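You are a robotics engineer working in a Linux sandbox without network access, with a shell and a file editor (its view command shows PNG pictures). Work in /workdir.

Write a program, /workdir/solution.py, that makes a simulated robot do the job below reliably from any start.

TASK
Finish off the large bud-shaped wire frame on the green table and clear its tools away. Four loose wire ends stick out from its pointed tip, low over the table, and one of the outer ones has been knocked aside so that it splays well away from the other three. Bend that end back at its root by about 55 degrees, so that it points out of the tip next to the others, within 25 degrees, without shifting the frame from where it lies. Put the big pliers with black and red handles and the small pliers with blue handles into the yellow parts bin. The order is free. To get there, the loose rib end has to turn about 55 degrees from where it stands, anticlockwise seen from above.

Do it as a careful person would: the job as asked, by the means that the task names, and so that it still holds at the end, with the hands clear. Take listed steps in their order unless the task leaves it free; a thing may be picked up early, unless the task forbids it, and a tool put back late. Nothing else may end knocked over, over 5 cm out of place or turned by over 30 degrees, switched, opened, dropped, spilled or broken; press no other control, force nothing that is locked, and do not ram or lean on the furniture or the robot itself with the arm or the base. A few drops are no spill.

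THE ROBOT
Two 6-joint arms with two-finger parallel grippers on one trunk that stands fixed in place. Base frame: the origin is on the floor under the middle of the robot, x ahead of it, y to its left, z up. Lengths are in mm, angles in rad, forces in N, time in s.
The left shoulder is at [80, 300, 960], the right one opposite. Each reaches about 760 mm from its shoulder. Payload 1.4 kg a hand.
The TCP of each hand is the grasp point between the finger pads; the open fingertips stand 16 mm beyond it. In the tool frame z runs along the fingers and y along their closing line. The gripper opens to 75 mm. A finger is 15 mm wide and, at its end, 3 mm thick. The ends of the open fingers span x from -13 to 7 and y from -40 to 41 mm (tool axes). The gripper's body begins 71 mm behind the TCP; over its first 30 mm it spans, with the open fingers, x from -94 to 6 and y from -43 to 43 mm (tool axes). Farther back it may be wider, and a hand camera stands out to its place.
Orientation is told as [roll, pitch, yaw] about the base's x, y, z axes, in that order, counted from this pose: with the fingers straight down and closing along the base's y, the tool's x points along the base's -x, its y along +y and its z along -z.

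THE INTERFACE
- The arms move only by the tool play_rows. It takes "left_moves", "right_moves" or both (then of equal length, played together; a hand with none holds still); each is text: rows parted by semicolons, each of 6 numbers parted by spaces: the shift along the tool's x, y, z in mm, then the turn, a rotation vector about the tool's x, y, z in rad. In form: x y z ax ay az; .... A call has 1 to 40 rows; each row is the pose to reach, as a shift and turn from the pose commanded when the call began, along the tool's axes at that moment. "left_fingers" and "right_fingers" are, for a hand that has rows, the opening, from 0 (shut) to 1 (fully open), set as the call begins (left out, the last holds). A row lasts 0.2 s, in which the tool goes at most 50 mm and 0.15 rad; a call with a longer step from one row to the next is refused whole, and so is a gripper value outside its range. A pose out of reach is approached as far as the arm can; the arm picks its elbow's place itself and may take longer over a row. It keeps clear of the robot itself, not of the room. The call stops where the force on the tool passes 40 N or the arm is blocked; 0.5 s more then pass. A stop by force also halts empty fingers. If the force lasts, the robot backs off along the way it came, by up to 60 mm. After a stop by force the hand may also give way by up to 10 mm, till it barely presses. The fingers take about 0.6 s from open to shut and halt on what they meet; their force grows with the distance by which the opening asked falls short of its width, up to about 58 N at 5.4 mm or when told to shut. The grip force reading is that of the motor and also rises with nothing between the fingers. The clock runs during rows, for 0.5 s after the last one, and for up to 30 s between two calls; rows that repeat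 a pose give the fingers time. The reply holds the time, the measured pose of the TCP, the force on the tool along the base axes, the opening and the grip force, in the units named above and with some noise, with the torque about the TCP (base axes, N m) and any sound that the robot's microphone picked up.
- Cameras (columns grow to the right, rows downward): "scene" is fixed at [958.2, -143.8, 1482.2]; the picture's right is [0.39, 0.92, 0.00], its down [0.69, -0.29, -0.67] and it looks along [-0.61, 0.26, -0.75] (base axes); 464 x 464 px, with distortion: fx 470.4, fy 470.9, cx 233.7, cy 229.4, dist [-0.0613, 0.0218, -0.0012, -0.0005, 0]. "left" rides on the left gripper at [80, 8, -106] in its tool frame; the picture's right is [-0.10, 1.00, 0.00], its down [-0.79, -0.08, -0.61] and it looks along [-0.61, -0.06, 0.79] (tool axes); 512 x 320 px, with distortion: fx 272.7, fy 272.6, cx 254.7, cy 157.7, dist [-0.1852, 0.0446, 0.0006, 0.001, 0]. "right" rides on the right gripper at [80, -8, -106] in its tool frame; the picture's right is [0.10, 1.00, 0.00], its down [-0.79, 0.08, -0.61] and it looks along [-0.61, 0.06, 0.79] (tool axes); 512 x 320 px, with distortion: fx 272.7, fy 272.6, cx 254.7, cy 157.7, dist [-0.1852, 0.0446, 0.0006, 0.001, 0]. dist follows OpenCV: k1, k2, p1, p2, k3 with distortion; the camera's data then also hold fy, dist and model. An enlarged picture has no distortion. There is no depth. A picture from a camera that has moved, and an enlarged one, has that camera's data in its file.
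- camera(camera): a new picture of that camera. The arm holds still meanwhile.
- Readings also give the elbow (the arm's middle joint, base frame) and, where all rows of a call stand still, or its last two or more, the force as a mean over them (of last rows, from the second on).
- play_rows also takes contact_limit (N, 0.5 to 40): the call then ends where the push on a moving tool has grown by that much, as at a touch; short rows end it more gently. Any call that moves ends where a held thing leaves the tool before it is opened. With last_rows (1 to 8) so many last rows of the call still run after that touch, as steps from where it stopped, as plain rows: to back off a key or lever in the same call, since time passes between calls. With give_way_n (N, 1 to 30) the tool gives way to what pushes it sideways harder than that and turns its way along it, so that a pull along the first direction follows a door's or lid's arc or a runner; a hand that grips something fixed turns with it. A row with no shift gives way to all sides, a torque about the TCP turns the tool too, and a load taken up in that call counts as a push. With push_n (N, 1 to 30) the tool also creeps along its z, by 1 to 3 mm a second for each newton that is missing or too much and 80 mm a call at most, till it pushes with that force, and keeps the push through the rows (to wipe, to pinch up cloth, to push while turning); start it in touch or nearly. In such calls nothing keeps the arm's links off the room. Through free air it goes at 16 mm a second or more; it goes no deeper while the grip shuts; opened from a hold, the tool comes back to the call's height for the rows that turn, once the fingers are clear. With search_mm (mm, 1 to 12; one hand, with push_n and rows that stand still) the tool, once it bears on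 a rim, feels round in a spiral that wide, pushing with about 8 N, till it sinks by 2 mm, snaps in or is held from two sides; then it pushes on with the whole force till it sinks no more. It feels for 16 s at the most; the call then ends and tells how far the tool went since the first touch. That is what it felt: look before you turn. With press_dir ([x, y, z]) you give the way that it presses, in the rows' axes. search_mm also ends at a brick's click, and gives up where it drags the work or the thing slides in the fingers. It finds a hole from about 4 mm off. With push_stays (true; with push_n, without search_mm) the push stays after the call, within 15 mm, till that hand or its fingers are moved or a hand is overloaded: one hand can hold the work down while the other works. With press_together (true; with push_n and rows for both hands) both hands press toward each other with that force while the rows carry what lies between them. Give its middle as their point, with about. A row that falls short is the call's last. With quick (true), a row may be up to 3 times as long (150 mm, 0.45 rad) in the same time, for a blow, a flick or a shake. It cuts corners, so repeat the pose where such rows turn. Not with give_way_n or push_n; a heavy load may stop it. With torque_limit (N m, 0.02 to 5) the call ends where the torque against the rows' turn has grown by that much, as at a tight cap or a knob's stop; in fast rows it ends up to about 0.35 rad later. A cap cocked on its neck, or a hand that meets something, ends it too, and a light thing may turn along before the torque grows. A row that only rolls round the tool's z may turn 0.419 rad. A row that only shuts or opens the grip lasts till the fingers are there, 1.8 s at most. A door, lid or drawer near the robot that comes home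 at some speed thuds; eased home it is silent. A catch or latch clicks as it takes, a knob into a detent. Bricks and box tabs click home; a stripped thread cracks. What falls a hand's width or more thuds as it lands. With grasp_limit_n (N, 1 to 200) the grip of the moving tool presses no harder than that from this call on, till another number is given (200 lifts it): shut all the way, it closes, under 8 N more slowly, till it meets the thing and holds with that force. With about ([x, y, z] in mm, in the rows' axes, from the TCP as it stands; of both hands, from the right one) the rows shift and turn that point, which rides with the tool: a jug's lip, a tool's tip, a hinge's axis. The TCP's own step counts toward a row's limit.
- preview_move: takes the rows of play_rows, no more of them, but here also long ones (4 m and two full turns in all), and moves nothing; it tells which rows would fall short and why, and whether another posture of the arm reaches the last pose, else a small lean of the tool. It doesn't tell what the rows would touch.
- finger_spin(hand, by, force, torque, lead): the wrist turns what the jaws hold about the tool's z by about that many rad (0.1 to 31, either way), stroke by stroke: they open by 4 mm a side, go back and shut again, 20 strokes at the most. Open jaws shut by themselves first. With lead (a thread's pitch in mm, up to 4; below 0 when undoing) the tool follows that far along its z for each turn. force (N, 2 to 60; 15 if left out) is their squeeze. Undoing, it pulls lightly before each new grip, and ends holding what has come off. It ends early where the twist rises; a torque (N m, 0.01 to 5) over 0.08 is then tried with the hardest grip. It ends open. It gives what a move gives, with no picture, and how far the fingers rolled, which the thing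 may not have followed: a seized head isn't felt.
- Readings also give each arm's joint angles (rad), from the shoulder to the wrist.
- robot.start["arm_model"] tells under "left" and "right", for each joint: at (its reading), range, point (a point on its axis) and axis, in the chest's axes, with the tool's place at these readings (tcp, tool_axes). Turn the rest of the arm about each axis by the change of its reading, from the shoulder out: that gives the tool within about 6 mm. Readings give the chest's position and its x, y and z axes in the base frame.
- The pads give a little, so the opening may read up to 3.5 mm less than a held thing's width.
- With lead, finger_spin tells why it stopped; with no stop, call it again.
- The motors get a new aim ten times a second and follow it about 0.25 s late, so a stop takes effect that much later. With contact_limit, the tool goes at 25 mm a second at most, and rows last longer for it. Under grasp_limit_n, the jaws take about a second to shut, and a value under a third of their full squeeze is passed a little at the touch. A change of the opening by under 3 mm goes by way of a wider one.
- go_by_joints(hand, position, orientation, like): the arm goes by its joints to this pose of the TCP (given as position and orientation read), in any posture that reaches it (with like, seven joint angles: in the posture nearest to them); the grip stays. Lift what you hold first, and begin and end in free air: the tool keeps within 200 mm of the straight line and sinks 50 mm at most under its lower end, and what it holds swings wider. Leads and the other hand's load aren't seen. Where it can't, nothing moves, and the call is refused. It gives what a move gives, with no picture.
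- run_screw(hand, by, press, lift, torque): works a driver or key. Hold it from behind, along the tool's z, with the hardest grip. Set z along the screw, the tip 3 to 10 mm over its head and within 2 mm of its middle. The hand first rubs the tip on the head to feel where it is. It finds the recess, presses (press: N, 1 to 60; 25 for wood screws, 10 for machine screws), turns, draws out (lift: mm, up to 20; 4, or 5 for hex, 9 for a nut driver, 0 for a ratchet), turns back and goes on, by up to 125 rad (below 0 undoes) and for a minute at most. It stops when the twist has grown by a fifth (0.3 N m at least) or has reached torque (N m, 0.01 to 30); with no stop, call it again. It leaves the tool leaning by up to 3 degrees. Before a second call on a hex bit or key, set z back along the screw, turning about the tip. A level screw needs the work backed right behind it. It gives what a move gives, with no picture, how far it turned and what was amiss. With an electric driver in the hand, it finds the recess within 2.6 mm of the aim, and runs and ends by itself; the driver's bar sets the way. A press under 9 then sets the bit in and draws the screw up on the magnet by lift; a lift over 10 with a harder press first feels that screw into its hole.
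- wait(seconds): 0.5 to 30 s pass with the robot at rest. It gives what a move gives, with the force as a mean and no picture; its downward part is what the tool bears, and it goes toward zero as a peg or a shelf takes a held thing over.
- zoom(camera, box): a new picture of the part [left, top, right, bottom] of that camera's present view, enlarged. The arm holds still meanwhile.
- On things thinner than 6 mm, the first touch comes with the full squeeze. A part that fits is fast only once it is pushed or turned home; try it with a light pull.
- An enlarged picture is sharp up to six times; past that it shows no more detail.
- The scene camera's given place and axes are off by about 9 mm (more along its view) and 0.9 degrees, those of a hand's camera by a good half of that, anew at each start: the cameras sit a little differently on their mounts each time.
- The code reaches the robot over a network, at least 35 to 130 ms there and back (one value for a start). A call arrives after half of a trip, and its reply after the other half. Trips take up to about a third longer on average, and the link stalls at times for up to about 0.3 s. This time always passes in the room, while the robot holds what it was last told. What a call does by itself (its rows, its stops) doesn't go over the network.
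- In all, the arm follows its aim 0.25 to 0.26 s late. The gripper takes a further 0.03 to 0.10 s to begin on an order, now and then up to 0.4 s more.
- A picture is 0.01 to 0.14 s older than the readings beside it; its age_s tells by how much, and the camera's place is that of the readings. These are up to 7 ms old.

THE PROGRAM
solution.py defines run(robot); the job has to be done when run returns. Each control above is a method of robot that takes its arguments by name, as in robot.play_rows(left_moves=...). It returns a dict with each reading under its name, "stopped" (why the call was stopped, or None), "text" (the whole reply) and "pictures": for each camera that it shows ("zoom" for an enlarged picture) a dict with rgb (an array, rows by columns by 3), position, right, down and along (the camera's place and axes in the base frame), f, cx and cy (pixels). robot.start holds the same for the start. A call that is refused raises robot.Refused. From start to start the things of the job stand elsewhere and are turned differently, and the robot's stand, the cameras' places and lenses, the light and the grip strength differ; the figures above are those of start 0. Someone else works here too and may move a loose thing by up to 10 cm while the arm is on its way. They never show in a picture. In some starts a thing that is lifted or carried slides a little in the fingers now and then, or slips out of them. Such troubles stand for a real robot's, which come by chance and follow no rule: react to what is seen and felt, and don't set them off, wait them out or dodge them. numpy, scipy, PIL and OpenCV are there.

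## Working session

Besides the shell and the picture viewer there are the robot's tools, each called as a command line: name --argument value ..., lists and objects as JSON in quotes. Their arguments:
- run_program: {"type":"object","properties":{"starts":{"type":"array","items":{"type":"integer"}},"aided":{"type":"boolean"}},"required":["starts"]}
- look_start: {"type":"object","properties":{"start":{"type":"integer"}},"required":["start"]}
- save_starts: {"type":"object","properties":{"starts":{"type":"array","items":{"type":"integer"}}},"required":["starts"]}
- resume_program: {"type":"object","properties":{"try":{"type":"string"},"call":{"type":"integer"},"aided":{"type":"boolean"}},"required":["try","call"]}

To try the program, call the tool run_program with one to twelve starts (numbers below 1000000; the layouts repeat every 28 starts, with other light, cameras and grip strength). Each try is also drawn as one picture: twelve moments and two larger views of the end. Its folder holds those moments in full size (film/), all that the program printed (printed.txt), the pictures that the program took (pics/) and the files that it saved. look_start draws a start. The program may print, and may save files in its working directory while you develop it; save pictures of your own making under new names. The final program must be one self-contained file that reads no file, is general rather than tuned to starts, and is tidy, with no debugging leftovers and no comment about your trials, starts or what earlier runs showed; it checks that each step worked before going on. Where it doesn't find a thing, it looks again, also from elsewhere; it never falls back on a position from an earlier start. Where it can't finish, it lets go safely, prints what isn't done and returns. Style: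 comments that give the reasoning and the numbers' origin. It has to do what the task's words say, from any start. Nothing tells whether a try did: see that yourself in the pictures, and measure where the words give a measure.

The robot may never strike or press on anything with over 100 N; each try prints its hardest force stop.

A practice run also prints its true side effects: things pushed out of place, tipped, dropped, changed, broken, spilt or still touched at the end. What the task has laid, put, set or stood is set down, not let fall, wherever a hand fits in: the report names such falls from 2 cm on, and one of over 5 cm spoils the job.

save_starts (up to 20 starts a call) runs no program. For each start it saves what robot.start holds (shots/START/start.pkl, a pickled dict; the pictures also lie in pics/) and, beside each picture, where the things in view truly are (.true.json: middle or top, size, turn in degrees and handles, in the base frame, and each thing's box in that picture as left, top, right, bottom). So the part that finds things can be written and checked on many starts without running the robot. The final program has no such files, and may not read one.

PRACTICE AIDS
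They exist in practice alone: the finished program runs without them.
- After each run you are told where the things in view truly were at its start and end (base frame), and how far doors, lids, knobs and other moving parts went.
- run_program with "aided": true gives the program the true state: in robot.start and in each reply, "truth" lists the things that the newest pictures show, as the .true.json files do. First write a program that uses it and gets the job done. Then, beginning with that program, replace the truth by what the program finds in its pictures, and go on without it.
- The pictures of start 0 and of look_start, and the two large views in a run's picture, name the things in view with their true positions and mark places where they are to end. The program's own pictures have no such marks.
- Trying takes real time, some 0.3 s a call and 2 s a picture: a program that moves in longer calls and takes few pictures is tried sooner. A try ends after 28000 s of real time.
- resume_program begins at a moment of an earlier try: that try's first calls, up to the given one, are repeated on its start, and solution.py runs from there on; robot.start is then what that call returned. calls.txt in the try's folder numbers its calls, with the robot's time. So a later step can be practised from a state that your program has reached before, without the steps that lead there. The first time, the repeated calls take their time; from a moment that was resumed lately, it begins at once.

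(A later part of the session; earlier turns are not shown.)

View /workdir/runs/035_start27/film.png

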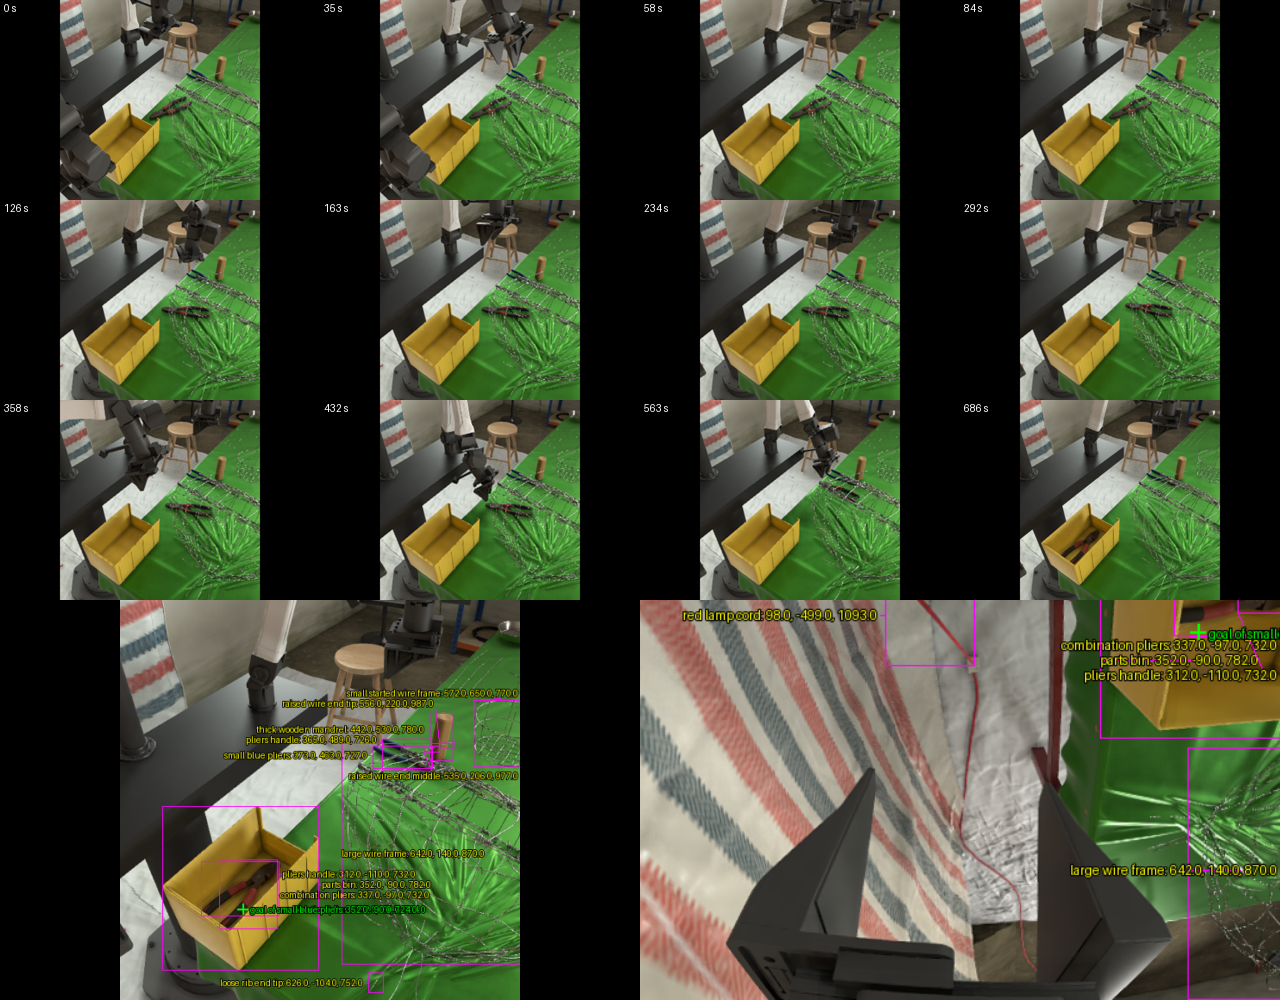

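```bash
cd /workdir/dev; wc -l src/*.py; cat build.sh; cat src/a_base.py src/b_model.py
```

```text
   158 src/a_base.py
    63 src/b_model.py
   123 src/c_frame.py
   141 src/d_arm.py
   101 src/e_room.py
   244 src/f_move.py
   221 src/g_see.py
   250 src/g_things.py
   252 src/h_bend.py
   191 src/i_plan.py
   305 src/j_stow.py
    94 src/k_run.py
  2143 total
#!/bin/bash
cd /workdir/dev; cat src/*.py $1 > ../solution.py; python3 -m py_compile ../solution.py && wc -l ../solution.py
from itertools import product

import cv2
import numpy as np
from scipy import ndimage
from scipy.linalg import block_diag
from scipy.spatial import ConvexHull, cKDTree
from scipy.spatial.transform import Rotation

TABLE = 720.0  # height of the table's top; lengths are in mm, in the base frame
X, Y, Z = np.eye(3)
DICE = np.random.default_rng(0)


class Trouble(Exception):
    """A step that could not be done."""


# ---------------------------------------------------------------- geometry

def rot(vector):
    matrices = Rotation.from_rotvec(np.reshape(vector, (-1, 3))).as_matrix()
    return matrices.reshape(*np.shape(vector), 3)


def rotvec(matrix):
    return Rotation.from_matrix(matrix.reshape(-1, 3, 3)).as_rotvec().reshape(matrix.shape[:-1])


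def turn(axis, angle):
    return rot(np.multiply.outer(angle, axis))


def unit(v):
    return v / np.linalg.norm(v, axis=-1, keepdims=True)


def dot(a, b):
    return (a * b).sum(-1)


def pose(place, axes=np.eye(3)):
    """4 x 4 poses from places and axes; either may be an array of many."""
    place, axes = np.asarray(place, float), np.asarray(axes, float)
    T = np.zeros(np.broadcast_shapes(place.shape[:-1], axes.shape[:-2]) + (4, 4))
    T[..., :3, :3], T[..., :3, 3], T[..., 3, 3] = axes, place, 1
    return T


def lying(x, y, yaw, z=TABLE):
    return pose(np.stack(np.broadcast_arrays(x, y, z), -1), turn(Z, yaw))


def heading(T):
    return np.arctan2(T[..., 1, 0], T[..., 0, 0])


def carry(T, points):
    """Points given in the axes of T, in the base frame."""
    return points @ np.swapaxes(T[..., :3, :3], -1, -2) + T[..., None, :3, 3]


def nudged(T, twist):
    """T turned about its own origin by twist[:3] and shifted by twist[3:] (base axes)."""
    return pose(T[..., :3, 3] + twist[..., 3:], rot(twist[..., :3]) @ T[..., :3, :3])


def twist_between(A, B):
    """The twist that nudges A onto B."""
    spin = rotvec(B[..., :3, :3] @ np.swapaxes(A[..., :3, :3], -1, -2))
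    return np.concatenate([spin, B[..., :3, 3] - A[..., :3, 3]], -1)


def apart(A, B):
    return np.linalg.norm((A - B)[..., :3, 3], axis=-1)


def along_line(corners, step):
    """Evenly spaced points on a polyline."""
    corners = np.asarray(corners, float)
    length = np.r_[0, np.cumsum(np.linalg.norm(np.diff(corners, axis=0), axis=1))]
    at = np.linspace(0, length[-1], int(np.ceil(length[-1] / step)) + 1)
    return np.stack([np.interp(at, length, column) for column in corners.T], 1)


def grid(*axes):
    return np.stack(np.meshgrid(*axes, indexing="ij"), -1).reshape(-1, len(axes))


def search(cost, low, high, count=3000, rounds=6):
    """The cheapest row between low and high, and its cost: random trials, then ever smaller
    changes to the best ones. cost takes many rows at once."""
    low, high = np.array([low, high], float)
    trials = DICE.uniform(low, high, (count, len(low)))
    for k in range(rounds + 1):
        costs = cost(trials)
        order = np.argsort(costs)[:20]
        kept = trials[order]
        changes = DICE.normal(0, 0.08 * 0.7 ** k, (15, *kept.shape)) * (high - low)
        trials = np.clip(np.vstack([kept, *(kept + changes)]), low, high)
    return kept[0], costs[order[0]]


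# ---------------------------------------------------------------- pictures

class View:
    """A picture as a pinhole camera; pose has the axes right, down and along."""

    def __init__(self, picture):
        self.rgb, self.f = picture["rgb"], picture["f"]
        self.centre = np.array([picture["cx"], picture["cy"]])
        axes = np.array([picture[k] for k in ("right", "down", "along")], float).T
        self.pose = pose(picture["position"], rot(rotvec(axes)))
        self.valid = np.ones(self.rgb.shape[:2], bool)
        if "dist" in picture:
            self.straighten(picture)

    def straighten(self, picture):
        """Take the lens' distortion out. Half as many pixels again keep thin wires sharp,
        and a canvas a fifth wider keeps the edges, which move outwards."""
        def matrix(fx, fy):
            return np.array([[fx, 0, self.centre[0]], [0, fy, self.centre[1]], [0, 0, 1]])
        lens = matrix(self.f, picture["fy"])
        size = (np.array(self.rgb.shape[1::-1]) * 1.8).astype(int)
        self.f, self.centre = 1.5 * self.f, size / 2
        maps = cv2.initUndistortRectifyMap(lens, np.asarray(picture["dist"], float), None,
                                           matrix(self.f, self.f), size, cv2.CV_32FC1)
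        self.valid = cv2.remap(self.valid.astype(np.uint8), *maps, cv2.INTER_NEAREST) > 0
        self.rgb = cv2.remap(self.rgb, *maps, cv2.INTER_CUBIC, borderMode=cv2.BORDER_REPLICATE)

    def project(self, points, camera=None):
        """Pixels and depths of points, for the view's own pose or a trial one."""
        camera = self.pose if camera is None else camera
        local = (points - camera[:3, 3]) @ camera[:3, :3]
        depth = local[..., 2]
        return local[..., :2] * (self.f / np.maximum(depth, 1))[..., None] + self.centre, depth

    def rays(self, pixels):
        """Directions through pixels, in the camera's axes, with a depth of 1."""
        flat = (np.asarray(pixels, float) - self.centre) / self.f
        return np.concatenate([flat, np.ones(flat.shape[:-1] + (1,))], -1)

    def on_plane(self, pixels, z):
        rays = self.rays(pixels) @ self.pose[:3, :3].T
        return self.pose[:3, 3] + rays * (z - self.pose[2, 3]) / np.minimum(rays[..., 2:], -1e-3)


def sample(image, pixels):
    """Values of an image at pixels, 0 outside it."""
    return ndimage.map_coordinates(image, np.moveaxis(pixels, -1, 0)[::-1], np.float32, order=1)


def disc(size):
    return cv2.getStructuringElement(cv2.MORPH_ELLIPSE, (size, size))


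def blur(image, sigma):
    return cv2.GaussianBlur(image.astype(np.float32), (0, 0), sigma)
RIBS = """
-206,6,185 -197,-30,162 -187,-44,150 -178,-60,141 -173,-69,131 -168,-74,124 -163,-78,118
-153,-86,111 -136,-97,102 -119,-104,93 -64,-127,57; -67,-99,31 -81,-89,33 -106,-65,37 -131,-42,43
-153,-18,51 -183,17,65 -191,31,72 -198,62,83 -201,72,90 -205,88,106; -13,-138,26 -57,-117,40
-105,-86,55 -126,-70,62 -159,-39,74 -167,-29,80 -181,-13,92 -193,3,101 -198,19,109 -206,54,129;
-184,23,68 -172,43,50 -158,62,34 -148,73,25 -131,87,13 -115,95,3; -106,121,6 -121,120,14
-150,121,37 -161,120,48 -169,116,56 -181,105,66 -190,90,74 -200,58,94 -206,40,116; -10,-131,20
-34,-103,19 -64,-72,14 -92,-37,13 -118,-6,17 -126,5,20 -148,43,25 -157,63,30 -161,73,33 -170,98,48
-172,118,60; -156,84,207 -129,84,208 -100,86,212 -62,84,211 -31,84,214 -15,81,212 4,77,212
29,74,216 49,73,215 66,70,213 101,70,209 124,65,206 143,62,202; -174,-105,181 -172,-108,179
-164,-113,170 -147,-121,151 -126,-134,128 -110,-142,114 -96,-144,103 -40,-151,64 -13,-154,42;
53,180,0 53,139,2 52,105,1; -190,119,96 -181,121,101 -161,127,121 -144,132,133 -134,135,139
-122,138,143; -126,143,137 -149,137,118 -162,134,105 -175,130,88; -92,149,140 -80,150,139
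-60,150,141 -48,146,143 -19,141,153 1,136,158 22,131,157 44,129,159 58,130,158 82,130,154
96,129,153 102,128,153 130,122,150 169,110,148; -126,116,173 -108,115,176 -82,117,183 -68,116,184
-40,111,183 -14,112,186 -2,112,185 26,110,179 56,112,178 78,111,175 99,109,173 121,108,172
153,101,166; -53,121,176 -60,112,185 -72,95,197 -78,80,214 -83,65,225 -94,40,239; -17,-185,150
-6,-187,150 28,-190,143 41,-190,142 57,-186,136 68,-180,129 80,-172,123; -108,139,149 -88,138,152
-72,137,159 -56,133,165 -42,129,168 -25,125,170 3,125,169 32,120,169 46,118,170 76,112,174;
-97,107,1 -99,119,5 -103,128,10 -108,140,18 -111,159,27 -111,165,32; -160,-87,125 -155,-98,132
-146,-118,142 -134,-135,151 -125,-145,159; 90,-129,48 115,-116,60 151,-96,71 168,-82,87 177,-74,92
184,-65,100; -148,72,222 -111,68,222 -81,68,227 -44,67,226 -20,66,227 -3,66,225 19,64,223 61,62,224
78,59,222 121,48,222 138,44,217; 45,-154,34 74,-151,51 98,-146,64 146,-128,96 158,-123,106;
-125,-80,70 -107,-124,99 -94,-145,114 -87,-152,118 -78,-159,120 -56,-170,123 -47,-173,126;
-146,99,191 -116,98,197 -101,96,197 -90,95,199 -64,92,208 -49,91,209 -14,85,205 8,88,204 55,89,195
90,92,194 106,90,190 125,85,190 138,80,192 155,70,193; -141,152,62 -137,153,64 -122,159,73
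-104,166,88 -92,168,101 -80,166,115; -170,-98,233 -156,-116,213 -140,-136,181 -128,-144,166
-119,-148,157 -98,-149,136 -75,-153,112 -52,-155,90; -192,-17,224 -177,10,226 -167,26,227
-156,47,229; -191,115,103 -182,113,116 -162,115,143 -146,117,162 -139,116,169; -48,149,141
-18,151,139 0,151,139 68,143,137 110,138,134; -118,27,8 -123,27,13 -142,21,26 -151,13,37 -159,4,45
-161,-7,53 -161,-28,66 -160,-48,82 -161,-52,87; -74,132,2 -62,138,1 -39,146,2 -20,150,2 -2,152,2
80,144,2 103,140,2; -169,-43,248 -171,-25,243 -168,-5,238 -159,14,236 -143,42,236; 88,-142,54
83,-137,45 81,-133,40 81,-129,37 84,-117,28; -30,-185,190 1,-189,203 11,-190,205 28,-191,204
50,-191,197 72,-186,188 91,-177,179 109,-167,164 128,-157,141; -31,-168,94 -47,-158,82 -53,-153,78
-57,-145,75; 75,180,17 78,180,20 90,177,42 100,171,64 107,168,79 114,162,92; -30,168,117
-14,165,121 0,166,121 14,166,120 43,164,113 65,161,117 96,155,116 110,153,117 118,151,118;
-165,136,67 -121,163,43 -112,169,36; -61,-80,17 -63,-87,22 -65,-97,28 -63,-116,44; 54,159,114
56,149,127 70,130,150 71,122,158 70,115,170; -100,-110,273 -98,-124,263 -94,-141,251 -91,-151,240
-87,-162,224 -77,-171,202 -64,-178,180 -52,-181,159 -44,-179,141; 47,-141,23 61,-130,26 72,-121,26;
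-32,136,152 -31,129,163 -32,111,183 -33,100,193 -36,77,210 -37,69,219 -41,60,227 -51,46,238;
-36,-183,192 -47,-169,228 -47,-165,239 -47,-157,252 -49,-153,257 -58,-130,277 -59,-121,284;
-14,-170,78 -12,-169,76 -4,-168,58 1,-167,52; 45,-180,101 51,-177,97 68,-164,78 82,-154,68
88,-147,63; -7,-175,104 -13,-180,124 -20,-184,144 -29,-185,170; 160,137,104 161,140,100 156,147,83
145,156,55 138,163,38; -114,51,234 -104,49,235 -79,45,241 -52,45,243 -33,42,241 -20,42,241
-3,42,243 12,43,243 24,42,240 41,38,237 75,37,238 101,30,234 116,27,234; 29,174,97 64,170,99
115,162,98 134,156,101 144,151,101 154,145,98; 85,-170,136 98,-173,160 104,-172,169 108,-170,179
112,-164,191 115,-149,209 122,-138,225; 97,-103,29 121,-85,35; 38,-162,49 55,-168,76 65,-170,92
74,-169,109; -205,24,133 -206,19,137 -202,-3,158 -199,-23,178 -195,-43,204; 28,174,102 28,167,111
28,162,115 28,156,122 26,145,134 27,133,152 25,124,166 21,113,175 18,101,188 16,92,195; 38,-181,99
40,-184,106 45,-186,125 56,-187,160 60,-188,180 63,-188,192 66,-186,204 69,-182,216 69,-177,227
70,-163,248 67,-150,261 64,-138,270 63,-129,276; 102,70,203 101,56,215 96,35,231 96,25,236
97,20,240; 81,-161,75 101,-159,95 116,-158,115 127,-155,125; 14,84,205 13,81,209 4,59,226 -2,42,237
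-7,25,254; -19,-170,91 -29,-175,108 -38,-177,127; -59,-102,292 -61,-70,287 -63,-37,281; 3,-187,210
4,-187,219 4,-184,229 4,-179,239 4,-173,247 -1,-153,273 -5,-126,288; -44,-164,247 -34,-167,246
-8,-179,233 6,-183,227 24,-185,225 42,-185,224 61,-182,224 75,-176,223 105,-160,213 123,-150,202;
118,93,168 126,81,187 128,67,201 127,51,214 121,27,230; -74,43,243 -66,40,243 -32,31,251 -1,21,254
18,17,256 32,12,260; -21,175,104 13,170,103 43,164,105; 60,79,198 60,66,214 58,53,227 54,39,235
51,19,245 52,9,252; -74,-132,268 -45,-140,274 -8,-146,275; 153,95,170 143,72,189 142,61,198
140,48,212 139,41,218; 118,-58,256 118,-40,255 115,-19,255 111,-6,254 108,3,252; 154,21,221
160,10,220 168,-3,217 179,-23,205 183,-31,203; 159,-61,232 153,-52,234 134,-13,242 126,0,244
118,11,241; 27,-150,273 52,-148,269 65,-144,266 86,-133,263 100,-123,256; 134,-65,246 135,-47,246
133,-33,248 130,-22,250 122,-9,252 110,4,250
"""
```

```bash
cd /workdir/dev; cat src/c_frame.py src/d_arm.py
```

```text
def wire_points(lines, step=2.5):
    """Points along wires, and the wires' directions there."""
    points = [along_line(line, step) for line in lines]
    return np.vstack(points), np.vstack([unit(np.gradient(p, axis=0)) for p in points])


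NEAT_ENDS = [[(7, -166, 39), (6, -188, 38), (1, -225, 34), (1, -263, 30)],
             [(19, -163, 44), (22, -187, 48), (33, -230, 54), (39, -272, 60)],
             [(34, -162, 40), (42, -178, 42), (54, -211, 41), (68, -241, 39)]]
THICK_HOOP = [(-196, 116, 97), (-208, 66, 142), (-201, 5, 199)]
OTHER_ENDS = [[(-201, 5, 199), (-219, 5, 185)], [(-132, 46, 241), (-81, 80, 272)],
              [(-113, 135, 143), (-113, 192, 153)], [(64, 5, 265), (88, 7, 272), (86, 3, 282)],
              [(120, 20, 236), (174, 37, 234), (150, 29, 247)]]
ROOT = np.array([-6.0, -155.0, 36.0])
TIP = ROOT + [-25, -25, 15]  # the middle of the splayed end's way
SPLAYED_END = np.array([ROOT, (-21, -158, 43), (-46, -170, 56), (-72, -176, 68)])
HINGE, DROOP = unit(np.array([[0.45, -0.11, 0.89], [-0.3, 0.92, 0.27]]))
RIB_LINES = [[[float(n) for n in corner.split(",")] for corner in line.split()]
             for line in RIBS.split(";")]
WIRE, WIRE_WAY = wire_points(RIB_LINES + NEAT_ENDS)


def end_corners(shapes):
    """The splayed end in the frame's axes. A shape is its turn about the root, its droop at
    the first kink and its curl at the second."""
    shapes = np.asarray(shapes, float)
    corners = np.tile(SPLAYED_END, shapes.shape[:-1] + (1, 1))
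    for k, axis in (2, HINGE), (1, DROOP), (0, HINGE):
        spin = np.swapaxes(turn(axis, shapes[..., k]), -1, -2)
        corners[..., k:, :] = SPLAYED_END[k] + (corners[..., k:, :] - SPLAYED_END[k]) @ spin
    return corners


class Wires:
    """The thin grey lines that a view shows against the green cloth."""

    def __init__(self, view, distance):
        self.view = view
        width = max(2.0, 2.0 * view.f / distance)  # the wire is about 2 mm thick
        image = blur(view.rgb, max(0.6, width / 4))
        around = disc(int(2 * width + 2) | 1)
        red, blue = ((image[..., k] + 4) / (image[..., 1] + 4) for k in (0, 2))
        # A wire is greyer than the cloth beside it. So is a highlight on a crease, but that
        # only adds white light, whereas a wire also takes green light away.
        grey = (red + blue) / 2
        cloth = cv2.morphologyEx(grey, cv2.MORPH_OPEN, around)
        greyer = (grey - cloth) / np.maximum(1 - cloth, 0.15)
        light = (image / 255) ** 2.2
        green = np.maximum(light[..., 1] - (light[..., 0] + light[..., 2]) / 2, 0)
        filled = cv2.morphologyEx(green, cv2.MORPH_CLOSE, around)
        hiding = (filled - green) / (filled + 0.002) * np.clip((0.97 - light[..., 1]) / 0.2, 0, 1)
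        self.on_cloth = view.valid & (blur(image[..., 1] - image[..., 0], 3) > 12)
        for share in (red, blue):
            self.on_cloth &= cv2.morphologyEx(share, cv2.MORPH_OPEN, around) < 0.88
        self.strength = np.clip(np.minimum(greyer, hiding), 0, 1) * self.on_cloth
        self.trace(max(1.2, width / 3))

    def trace(self, sigma):
        """For every pixel, the nearest point on a wire's middle line and the normal there."""
        level = np.sqrt(self.strength).astype(np.float32)
        smooth, xx, yy, xy = (ndimage.gaussian_filter(level, sigma, order=order)
                              for order in ((0, 0), (0, 2), (2, 0), (1, 1)))
        sharpness = (np.hypot((xx - yy) / 2, xy) - (xx + yy) / 2) * sigma ** 2
        angle = np.arctan2(-2 * xy, yy - xx) / 2
        normal = np.dstack([np.cos(angle), np.sin(angle)])
        pixel = np.dstack(np.indices(level.shape, np.float32)[::-1])
        ahead, behind = (cv2.remap(smooth, pixel + s * normal, None, cv2.INTER_LINEAR)
                         for s in (1, -1))
        crest = (sharpness > 0.04) & (smooth >= ahead) & (smooth >= behind)
        offset = np.clip((ahead - behind) / (2 * (2 * smooth - ahead - behind) + 1e-6), -0.5, 0.5)
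        self.gap, nearest = ndimage.distance_transform_edt(~crest, return_indices=True)
        self.crest = (pixel + offset[..., None] * normal)[tuple(nearest)]
        self.normal = normal[tuple(nearest)]

    def contrast(self, sigma):
        """Positive on wires, and zero on average, so that a thicket scores nothing."""
        level = np.clip(2.5 * self.strength, 0, 1)
        return blur(level, sigma) - blur(level, 3 * sigma + 2)

    def match(self, points, ways, camera, slack):
        """Pair model points with seen wires. A seen wire and the camera span a plane; returns
        which points lie over the cloth, how well each fits (0 to 1, for a slack in mm), the
        planes' normals and the points' distances from them."""
        pixels, depth = self.view.project(points, camera)
        rounded = np.round(pixels).astype(int)
        inside = np.clip(rounded, 0, np.array(self.gap.shape[::-1]) - 1)
        at = inside[:, 1], inside[:, 0]
        seen = (inside == rounded).all(1) & self.on_cloth[at] & (depth > 30)
        across = self.normal[at]
        level = dot(across, self.view.rays(self.crest[at])[:, :2])
        normal = unit(np.c_[across, -level]) @ camera[:3, :3].T
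        miss = dot(points - camera[:3, 3], normal)
        apart = np.maximum(np.abs(miss), (self.gap[at] - 0.7) * depth / self.view.f)
        fit = seen * np.exp(-(apart / slack) ** 2 / 2 - (dot(normal, ways) / 0.15) ** 2 / 2)
        return seen, fit, normal, miss

    def align(self, points, ways, camera):
        """Move the camera till the model lies on the seen wires (iterated closest points).
        Returns the share that fits, the camera, and the information on the camera's twist."""
        # Ten points along a wire count as one measurement, as their errors go together.
        damping = np.diag([0.05 ** -2] * 3 + [12.0 ** -2] * 3)
        for slack in [4] * 4 + [2.5] * 5 + [1.5] * 4 + [1] * 4:
            seen, fit, normal, miss = self.match(points, ways, camera, slack)
            lever = np.c_[np.cross(points - camera[:3, 3], normal), normal]
            information = lever.T @ (lever * fit[:, None]) / 10
            camera = nudged(camera, np.linalg.solve(information + damping,
                                                    lever.T @ (fit * miss) / 10))
        return fit.sum() / (seen.sum() + 100), camera, information

    def slide(self, points, camera, reach, contrast):
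        """The camera, panned by up to reach (rad) to where the points meet most wire."""
        span = int(reach * self.view.f)
        padded = np.pad(contrast, 2 * span)
        pixels = np.round(self.view.project(points, camera)[0]).astype(int) + span
        total = np.zeros((2 * span + 1, 2 * span + 1), np.float32)
        for u, v in pixels[((pixels >= 0) & (pixels + 2 * span < padded.shape[::-1])).all(1)]:
            total += padded[v:v + 2 * span + 1, u:u + 2 * span + 1]
        shift = np.array(np.unravel_index(total.argmax(), total.shape)[::-1]) - span
        middle = np.median(pixels, 0) - span
        pan = np.cross(*unit(self.view.rays([middle + shift, middle])))
        return nudged(camera, np.r_[camera[:3, :3] @ pan, 0, 0, 0])


# ---------------------------------------------------------------- the arms' build

# Read off robot.start["arm_model"]: a turning base, three joints in the arm's upright plane,
# a joint that leans the hand out of that plane, and a roll.
UPPER_ARM, FOREARM, WRIST_LINK, SHOULDER_OUT, ELBOW_CRANK = 264.0, 252.3, 73.9, 20.0, 0.240
HUB = np.array([-43.7, 0.0, -166.5])  # where the last two axes meet, in the tool's axes
LOWEST = np.array([-2.58, -1.53, 0.45, -1.53, -1.53, -2.05])  # the elbow stays short of straight
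HIGHEST = np.array([3.01, 2.05, 3.05, 1.53, 1.53, 2.05])
OPEN = 75.0


def joints_for(base, T):
    """Joint angles that give the poses T; out of reach, the elbow is straight."""
    R = T[..., :3, :3]
    hub = T[..., :3, 3] + R @ HUB - base
    swing = np.arctan2(hub[..., 1], hub[..., 0])
    local = turn(Z, -swing) @ R
    pitch = np.arctan2(local[..., 0, 2], local[..., 2, 2]) % (2 * np.pi)
    local = turn(Y, -pitch) @ local
    lean = np.arcsin(np.clip(local[..., 1, 2], -1, 1))
    roll = np.arctan2(-local[..., 0, 1], local[..., 0, 0])
    out = np.hypot(hub[..., 0], hub[..., 1]) - SHOULDER_OUT - WRIST_LINK * np.sin(pitch)
    up = hub[..., 2] - WRIST_LINK * np.cos(pitch)
    fold = np.arccos(np.clip((out ** 2 + up ** 2 - UPPER_ARM ** 2 - FOREARM ** 2)
                             / (2 * UPPER_ARM * FOREARM), -1, 1))
    shoulder = np.arctan2(out, up) - np.arctan2(FOREARM * np.sin(fold),
                                                UPPER_ARM + FOREARM * np.cos(fold))
    elbow = fold + ELBOW_CRANK
    return np.stack([swing, shoulder, elbow, pitch - shoulder - elbow, lean, roll], -1)


def chain(base, q):
    """For joint angles: the tool's pose, a point on each joint's axis, and the axes."""
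    swing, shoulder, elbow, wrist, lean, roll = np.moveaxis(q, -1, 0)
    plane = turn(Z, swing)
    out, side = plane[..., 0], plane[..., 1]
    points = [base + 0 * out, base + SHOULDER_OUT * out]
    for length, slope in ((UPPER_ARM, shoulder), (FOREARM, shoulder + elbow - ELBOW_CRANK),
                          (WRIST_LINK, shoulder + elbow + wrist)):
        link = plane @ turn(Y, slope)
        points.append(points[-1] + length * link[..., 2])
    R = link @ turn(X, -lean) @ turn(Z, roll)
    axes = [plane[..., 2], side, side, side, link[..., 0], R[..., 2]]
    return pose(points[-1] - R @ HUB, R), np.stack(points + points[-1:], -2), np.stack(axes, -2)


def joint_room(q):
    """How far the tightest joint is from its limit."""
    return np.minimum(q - LOWEST, HIGHEST - q).min(-1)


def hand_balls():
    """The shut hand as balls in the tool's axes, measured in pictures of it: x, y, z, radius, and
    the share of the opening by which the ball moves along y. A finger is a flat pad that tapers
    from its root (x -92 to 6, 24 mm thick, at z -45) to its tip."""
    edges = [[(6, 2, 16), (6, 2, -45)], [(-12, 2, 16), (-50, 2, -25), (-92, 2, -45)],
             [(-3, 3, 16), (-8, 12, -15), (-12, 24, -45)], [(6, 24, -50), (-92, 24, -50)],
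             [(-25, 14, -25), (-60, 18, -42)]]
    finger = np.vstack([along_line(edge, 11) for edge in edges])
    body = grid(np.linspace(-84, -4, 6), np.linspace(-33, 33, 5), [-68, -86])
    motor, bracket = grid([-44], [0], [-105, -125, -145]), grid(np.linspace(-10, 70, 7), [0], [-120])
    parts = [(finger, 1, 0.5), (finger * [1, -1, 1], 1, -0.5), (body, 11, 0), (motor, 33, 0),
             ([(-82, 0, -104)], 19, 0), (bracket, 10, 0), (grid([88], [-16, 0, 16], [-116]), 17, 0)]
    return np.array([[*point, radius, share] for points, radius, share in parts
                     for point in points])


HAND = hand_balls()


def arm_balls(base, q):
    """The wrist's motors and the two long links as balls, in the base frame."""
    _, points, axes = chain(base, q)
    shoulder, elbow, wrist, hub = (points[..., k, :] for k in (1, 2, 3, 4))
    across, out, down = axes[..., 3, :], -axes[..., 4, :], unit(hub - wrist)
    # The motor that leans the hand is a block 60 mm across that stands out by 93 mm.
    balls = [(hub + s * out, 38) for s in (0, 28, 56)]
    balls += [(hub + 78 * out + a * across + b * down, 19) for a, b in grid([-16, 16], [-16, 16])]
    balls += [(wrist + s * across, 40) for s in (-15, 15)] + [((hub + wrist) / 2, 42)]
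    balls += [(wrist + s * (elbow - wrist), 45) for s in (0.2, 0.4, 0.6, 0.8, 1)]
    balls += [((shoulder + elbow) / 2, 50)]
    return np.stack([centre for centre, _ in balls], -2), np.array([r for _, r in balls])


class Misreading:
    """How a hand's true pose differs from the read one, learnt from views of the frame.

    Most of it acts as fixed offsets of the six joints (about 0.035 rad, for the 2 to 6 degrees
    that the hand is off by), of the arm's base (12 mm, as the scene camera placed the frame) and
    of the camera on its mount. The rest changes smoothly with posture. Both are one Gaussian
    process, whose value is the twist from the read pose to the true one."""

    SPREAD = np.array([0.035] * 6 + [12, 12, 5] + [0.008] * 3 + [1.5] * 3)
    REST = np.array([0.007] * 3 + [2.5] * 3)

    def __init__(self, base):
        self.base = base
        self.poses, self.twists, self.noises = np.zeros((0, 4, 4)), np.zeros(0), []

    def levers(self, T):
        _, points, axes = chain(self.base, joints_for(self.base, T))
        J = np.zeros((len(T), 15, 6))
        J[:, :6] = np.concatenate([axes, np.cross(axes, T[:, None, :3, 3] - points)], -1)
        J[:, 6:9, 3:] = np.eye(3)
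        J[:, 9:12, :3] = J[:, 12:, 3:] = np.swapaxes(T[:, :3, :3], 1, 2)
        return (np.swapaxes(J, 1, 2) * self.SPREAD).reshape(-1, 15)

    def covariance(self, A, B):
        apart = (A[:, None, :3] - B[None, :, :3]) / [1, 1, 1, 150]
        alike = np.exp(-(apart ** 2).sum((2, 3)) / 2)
        return self.levers(A) @ self.levers(B).T + np.kron(alike, np.diag(self.REST ** 2))

    def learn(self, read, true, noise):
        self.poses = np.r_[self.poses, read[None]]
        self.twists = np.r_[self.twists, twist_between(read, true)]
        self.noises.append(noise)
        self.inverse = np.linalg.inv(self.covariance(self.poses, self.poses)
                                     + block_diag(*self.noises))

    def twist(self, T):
        if not self.noises:
            return np.zeros(T.shape[:-2] + (6,))
        weights = self.inverse @ self.twists
        twists = self.covariance(T.reshape(-1, 4, 4), self.poses) @ weights
        return twists.reshape(T.shape[:-2] + (6,))

    def doubt(self, T):
        """The covariance of the twist at one pose."""
        left = self.covariance(T[None], T[None])
        if self.noises:
            shared = self.covariance(T[None], self.poses)
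            left = left - shared @ self.inverse @ shared.T
        return left

    def true(self, read):
        return nudged(read, self.twist(read))

    def read(self, true):
        return nudged(true, -self.twist(nudged(true, -self.twist(true))))
```

```bash
cd /workdir/dev; cat src/e_room.py src/f_move.py
```

```text
# ---------------------------------------------------------------- what is in the way

FIELD_CORNER, FIELD_STEP = np.array([-300.0, -354.0, 0.0]), 6.0
# The bin and the mandrel, measured in pictures: half the width, half the length, the height.
# The bin's front, at -y, is low between two lips, and a ledge runs inside its back.
BIN_SIZE, MANDREL_SIZE = np.array([[72.5, 115.5, 125], [20, 20, 120]])
BIN_MOUTH, BIN_FRONT, BIN_FLOOR = 61.0, 61.0, 4.0
# Boxes are a middle and half sizes. Those of the bin stand for walls 7 mm thick with their ribs.
BIN_WALLS = [((0, 114, 0), (75, 3.5, 125)), ((0, 110, 118), (75, 4, 7)),
             ((0, -114, 0), (75, 3.5, BIN_FRONT)),
             *(((side * 71.5, 0, 0), (3.5, 117.5, 125)) for side in (1, -1)),
             *(((side * 68, -114, 0), (7, 3.5, 125)) for side in (1, -1))]
# The robot's own shelf, and the room on either side of it, which no camera has checked.
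KEEP_OUT = [((0, 0, 0), (140, 450, 875)), *(((0, y, 0), (240, 300, 2000)) for y in (780, -780))]
# The table well to the left of the frame holds other wire work, which is too fine to be mapped.
OTHER_WORK = [((145, 725, 0), (300, 300, 180))]


def inside_of(T, points):
    """Points of the base frame in the axes of T."""
    return (points - T[:3, 3]) @ T[:3, :3]


def placed(T, boxes):
    return [(T @ pose(middle), np.array(half, float)) for middle, half in boxes]


def box_distance(points, boxes):
    """Distance from the nearest of the boxes, negative inside one."""
    columns = np.ascontiguousarray(points.reshape(-1, 3).T, np.float32)
    distance = np.full(columns.shape[1], 1e3, np.float32)
    for T, half in boxes:
        back = np.linalg.inv(T).astype(np.float32)
        beyond = np.abs(back[:3, :3] @ columns + back[:3, 3:]) - np.float32(half)[:, None]
        outside = np.sqrt((np.maximum(beyond, 0) ** 2).sum(0))
        distance = np.minimum(distance, outside + np.minimum(beyond.max(0), 0))
    return distance.reshape(points.shape[:-1])


def frame_field():
    """Distances from the frame's hull and from what sticks out of it, but for the splayed end,
    on a grid 80 mm wider than the frame."""
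    faces = ConvexHull(np.vstack([*RIB_LINES, THICK_HOOP])).equations.astype(np.float32)
    ends = cKDTree(wire_points(NEAT_ENDS + OTHER_ENDS)[0])
    layers = []
    for x in range(101):
        points = FIELD_CORNER + FIELD_STEP * grid([x], range(106), range(65))
        hull = (points.astype(np.float32) @ faces[:, :3].T + faces[:, 3]).max(1)
        layers.append(np.minimum(hull, ends.query(points)[0] - 1).reshape(106, 65))
    return np.array(layers, np.float32)


class Room:
    """The things on the table, as far as they have been found."""

    def __init__(self):
        self.frame = self.bin = self.mandrel = None
        self.knows_front = False  # of the bin
        self.end = np.zeros(3)  # the splayed end's shape; None while it is to be touched
        self.arms, self.pliers = [], []
        self.target = None  # the pliers that are to be touched
        self.floor = TABLE  # hands keep above this
        self.field = frame_field()

    def move_bin(self, found):
        for pliers in self.pliers:
            if pliers.stowed:
                pliers.pose = found @ np.linalg.inv(self.bin) @ pliers.pose
        self.bin = found

    def boxes(self):
        boxes = placed(np.eye(4), KEEP_OUT) + placed(self.frame, OTHER_WORK)
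        if self.bin is not None:
            boxes += placed(self.bin, BIN_WALLS)
        if self.mandrel is not None:
            boxes.append((self.mandrel, MANDREL_SIZE))
        if self.end is not None:
            root, *_, tip = carry(self.frame, end_corners(self.end))
            axes = Rotation.align_vectors([tip - root], [X])[0].as_matrix()
            boxes.append((pose((root + tip) / 2, axes), np.array([38, 2, 2])))
        for pliers in self.pliers:
            if pliers.pose is not None and pliers is not self.target and not pliers.stowed:
                boxes += pliers.boxes()
        return boxes

    def distance(self, points):
        """Distance from all but the table."""
        cells = (inside_of(self.frame, points) - FIELD_CORNER) / FIELD_STEP
        from_frame = ndimage.map_coordinates(self.field, np.moveaxis(cells, -1, 0), order=1,
                                             mode="nearest")
        return np.minimum(from_frame, box_distance(points, self.boxes()))

    def beyond_table(self, points):
        """How far points may lie beyond the table's edge. It is square to the robot and reaches
        under all that stands on it, though the bin may overhang by 40 mm."""
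        known = [carry(self.frame, WIRE), carry(self.bin, (BIN_SIZE - 40) * grid([-1, 1], [-1, 1], [0]))]
        things = [self.mandrel] + [pliers.pose for pliers in self.pliers if not pliers.stowed]
        known = np.vstack(known + [T[:3, 3] for T in things if T is not None])
        return np.maximum(known.min(0) - points, points - known.max(0))[..., :2].max(-1)


# ---------------------------------------------------------------- moving an arm

JOINT_SWAY = np.array([450, 500, 350, 220, 200, 150])  # mm that the hand moves for 1 rad of each


def steps_between(A, B, step):
    """Poses after A straight up to B, at most step mm apart; 1 rad counts as 400 mm."""
    twist = twist_between(A, B)
    count = int(np.linalg.norm(twist * np.repeat([400, 1], 3)) / step) + 1
    return list(nudged(A, np.linspace(0, twist, count + 1)[1:]))


def joint_line(a, b, step):
    """Joint angles after a up to b, about step mm apart."""
    count = int(np.linalg.norm((b - a) * JOINT_SWAY) / step) + 1
    return np.linspace(a, b, count + 1)[1:]


def joint_way(ends, free):
    """Corners of a free way between two postures, or None. Two trees grow from the ends towards
    random postures till they meet (RRT-Connect); then the way's corners are cut."""
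    def advance(a, b):
        line = joint_line(a, b, 12)
        return line[:np.argmin(np.r_[free(line), False])]

    def grow(tree, target):
        branch = min(tree, key=lambda way: dot(*[(way[-1] - target) * JOINT_SWAY] * 2))
        line = advance(branch[-1], target)
        tree += [branch + [q] for q in line[::-4]]
        return branch + list(line[-1:])

    trees, target = ([[ends[0]]], [[ends[1]]]), ends[1]
    for k in range(500):
        first = grow(trees[k % 2], target)
        second = grow(trees[1 - k % 2], first[-1])
        if np.allclose(first[-1], second[-1]):
            way = second + first[-2::-1] if k % 2 else first + second[-2::-1]
            way = np.vstack([way[0], *(joint_line(a, b, 30) for a, b in zip(way, way[1:]))])
            corners = [0]
            while corners[-1] < len(way) - 1:
                at = corners[-1]
                corners.append(next((far for far in range(len(way) - 1, at + 1, -1)
                                     if free(joint_line(way[at], way[far], 12)).all()), at + 1))
            return way[corners]
        around = trees[1 - k % 2][DICE.integers(len(trees[1 - k % 2]))][-1]
        target = np.clip(around + DICE.normal(0, 110, 6) / JOINT_SWAY, LOWEST, HIGHEST)
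    return None


class Arm:
    """One arm with its hand and camera. Poses are true ones unless they are called read."""

    def __init__(self, robot, name, room):
        self.robot, self.name, self.room = robot, name, room
        room.arms.append(self)
        self.side = 1 if name == "left" else -1
        self.base = np.array([60, 300 * self.side, 0]) + np.array(robot.start["chest position"])
        self.misreading = Misreading(self.base)
        self.reply = robot.start
        self.opening = OPEN
        self.load = np.zeros((0, 5))  # balls like HAND's
        self.in_frame = False  # whether the fingers are among the frame's wires
        self.fingers = np.eye(4)  # the fingers' true place, in the tool axes that the camera has
        self.lead = np.zeros(6)  # by how much each joint's command is ahead of it

    def reading(self, name):
        return np.array(self.reply[f"{self.name}_{name}"], float)

    @property
    def read_pose(self):
        axes = Rotation.from_euler("xyz", self.reading("orientation")).as_matrix()
        return pose(self.reading("position"), axes * [-1, 1, -1])

    @property
    def pose(self):
        return self.true(self.read_pose)

    def true(self, read):
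        return self.misreading.true(read) @ self.fingers

    def read(self, true):
        return self.misreading.read(true @ np.linalg.inv(self.fingers))

    def reach(self, T):
        return joint_room(joints_for(self.base, self.read(T)))

    def balls(self, T, opening=None, loaded=True):
        """Centres (base frame) and radii of balls that stand for hand, load and arm."""
        hand = np.vstack([HAND, self.load]) if loaded else HAND
        spread = np.multiply.outer(self.opening if opening is None else opening, hand[:, 4:] * Y)
        centres, radii = arm_balls(self.base, joints_for(self.base, T))
        return (np.concatenate([carry(T, hand[:, :3] + spread), centres], -2),
                np.r_[hand[:, 3], radii])

    def gaps(self, T, opening):
        """How far each ball is from the room and from the other arm, which is made of a few
        big balls: its own big ones, and 75 mm round its fingers and its camera."""
        centres, radii = self.balls(T, opening)
        gaps = np.minimum(self.room.distance(centres), centres[..., 2] - self.room.floor)
        for other in set(self.room.arms) - {self}:
            hand = carry(other.pose, np.array([(-30, 0, -30), (-45, 0, -100), (55, 0, -110)]))
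            links = arm_balls(other.base, joints_for(other.base, other.pose))[0]
            near = cKDTree(np.r_[hand, links]).query(centres, distance_upper_bound=250)[0]
            gaps = np.minimum(gaps, near - 75)
        return gaps - radii, radii

    def clearance(self, T, opening=None):
        return self.gaps(T, opening)[0].min(-1)

    def roominess(self, T, opening=None):
        """Like clearance, but the fingertips, whose place is best known, may come twice as near."""
        gaps, radii = self.gaps(T, opening)
        return (gaps * np.where(radii < 2, 2, 1)).min(-1)

    def nearest_free(self, poses, margin):
        """Those of the poses that are in reach and keep the margin, the nearest first."""
        poses = poses[self.reach(poses) > 0.1]
        poses = poses[self.clearance(poses) > margin] if len(poses) else poses
        travel = joints_for(self.base, poses) - joints_for(self.base, self.pose)
        return poses[np.argsort(np.linalg.norm(travel, axis=1))]

    def play(self, read_poses, **options):
        """Go through read poses; returns why the arm stopped early, if it did.

        Friction makes a joint trail its command by a fixed angle, so one that turns back stands
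        still for twice that. The commands lead by as much. Measured in free air: 3 to 7 mrad,
        and at the shoulder 25 mrad for each metre of reach."""
        q = joints_for(self.base, np.r_[self.read_pose[None], read_poses])
        band = np.array([3, 0, 7, 5, 6, 5]) / 1000
        band[1] = 0.025e-3 * np.linalg.norm((read_poses[-1, :3, 3] - self.base)[:2])
        leads = [self.lead]
        for step in np.diff(q, axis=0):
            leads.append(np.clip(leads[-1] + band * step / 0.002, -band, band))
        commands = list(chain(self.base, q[:1] + leads[0])[0])
        for command in chain(self.base, q + leads)[0][1:]:
            commands += steps_between(commands[-1], command, 45)
        commands = np.array(commands)
        if "opening" in options:
            self.opening = options.pop("opening")
            options[f"{self.name}_fingers"] = self.opening / OPEN
        # In 20 rows the tool turns by less than a half turn, so rotation vectors stay smooth.
        for first in range(0, len(commands) - 1, 20):
            rows = np.linalg.inv(commands[first]) @ commands[first + 1:first + 21]
            text = "; ".join(" ".join(f"{n:.4f}" for n in row)
                             for row in np.c_[rows[:, :3, 3], rotvec(rows[:, :3, :3])])
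            self.reply = self.robot.play_rows(**{f"{self.name}_moves": text}, **options)
            if self.reply["stopped"]:
                self.lead = np.zeros(6)
                return self.reply["stopped"]
        ahead = q[-1] + leads[-1] - joints_for(self.base, self.read_pose)
        self.lead = np.clip(ahead, -band, band)
        return None

    def glide(self, *goals, step=20.0, **options):
        """Straight through the goals, with no regard to the room, and a last row at rest."""
        rows = [self.read_pose]
        for goal in self.read(np.array(goals)):
            rows += steps_between(rows[-1], goal, step)
        return self.play(np.array(rows[1:] + rows[-1:]), **options)

    def rest(self):
        """Wait till the hand stands still: a picture is older than the readings that place it."""
        for _ in range(4):
            before = self.read_pose
            self.reply = self.robot.wait(seconds=0.5)
            if apart(before, self.read_pose) < 1:
                return
            print("REST", self.name, apart(before, self.read_pose).round(1), joints_for(self.base, before).round(2).tolist(), end=" ")  # DBG

    def settle(self, goal, within=2.0):
        """Repeat the remaining step till the TCP is there."""
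        for _ in range(4):
            if apart(self.pose, goal) < within or self.glide(goal, step=5):
                return

    def lower(self, most):
        """Straight down in short steps till the hand no longer follows. The force reading is too
        rough to tell a touch, but the soft arm presses with only a few newtons for each step that
        it falls short. Returns how far it got, or None if it met nothing."""
        start, first = self.pose, True
        while start[2, 3] - self.pose[2, 3] < most:
            height = self.pose[2, 3]
            stopped = self.glide(pose([*start[:2, 3], height - 7], start[:3, :3]), step=4)
            print("  low %.1f" % (height - self.pose[2, 3]), self.reading("ft_force"), stopped, end="")  # DBG
            if stopped or (abs(height - self.pose[2, 3]) < 3 and not first):
                return start[2, 3] - self.pose[2, 3]
            first = False  # that step may have gone into the joints' friction
        return None

    def grip(self, opening, **options):
        return self.play(np.array([self.read_pose] * 3), opening=opening, **options)

    def carries_well(self, poses, ends, leeway):
        """Pliers may slip, so they stay over the table and not much higher than they must. Their
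        free handle stays less than 6 degrees downhill, as it falls open from about 9 on. None of
        this need be better than at the way's ends, and the leeway (mm) eases it all."""
        poses = np.r_[ends, poses]
        downhill = -np.sign(self.load[:, 1].mean()) * poses[:, 2, 1]
        limits = ((self.room.beyond_table(poses[:, :3, 3]), -25), (poses[:, 2, 3], TABLE + 220),
                  (500 * downhill, 50), (200 * poses[:, 2, 2], -120))
        return np.all([value[2:] < max(*value[:2] + 15, most) + leeway for value, most in limits], 0)

    def way_to(self, goal, margin):
        """A way that keeps the margin, or else most of it; close to its ends it need only be as
        clear as they are."""
        ends = np.array([self.pose, goal])
        clear = self.clearance(ends)

        def free(q):
            poses = self.true(chain(self.base, q)[0])
            gone = np.linalg.norm(poses[:, None, :3, 3] - ends[:, :3, 3], axis=-1)
            needed = np.minimum(share * margin, (clear - 0.2 * np.abs(clear) - 2 + 0.12 * gone).min(1))
            good = self.clearance(poses) > needed
            return good & self.carries_well(poses, ends, leeway) if len(self.load) else good

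        for share, leeway in (1, 0), (1, 50), (0.8, 100), (0.6, 200):
            way = joint_way(joints_for(self.base, self.read(ends)), free)
            if way is not None:
                print("WAY", leeway, end=" ") if leeway else 0  # DBG
                return way
        raise Trouble(f"the {self.name} arm finds no free way")

    def go(self, goal, margin=30.0, step=20.0, **options):
        """By a free way, resting at its corners, which the trailing arm would cut otherwise."""
        way = self.way_to(goal, margin)
        q = np.vstack([np.r_[joint_line(a, b, step), [b]] for a, b in zip(way, way[1:])])
        stopped = self.play(chain(self.base, q)[0], **options)
        if stopped:
            raise Trouble(f"the {self.name} arm was stopped on its way: {stopped}")

    def leave_frame(self):
        if self.in_frame:
            self.grip(26)
            self.glide(self.pose @ pose(-80 * Z), step=8)
            self.in_frame = False

    def park(self):
        """Hand down, well above all low things, and swung out of the other arm's way."""
        axes = turn(Z, 0.3 * self.side) @ turn(Y, np.pi)
        goal = pose([370, 400 * self.side, 1000], axes)
        if apart(self.pose, goal) > 30:
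            self.go(goal, 35, step=30)
```

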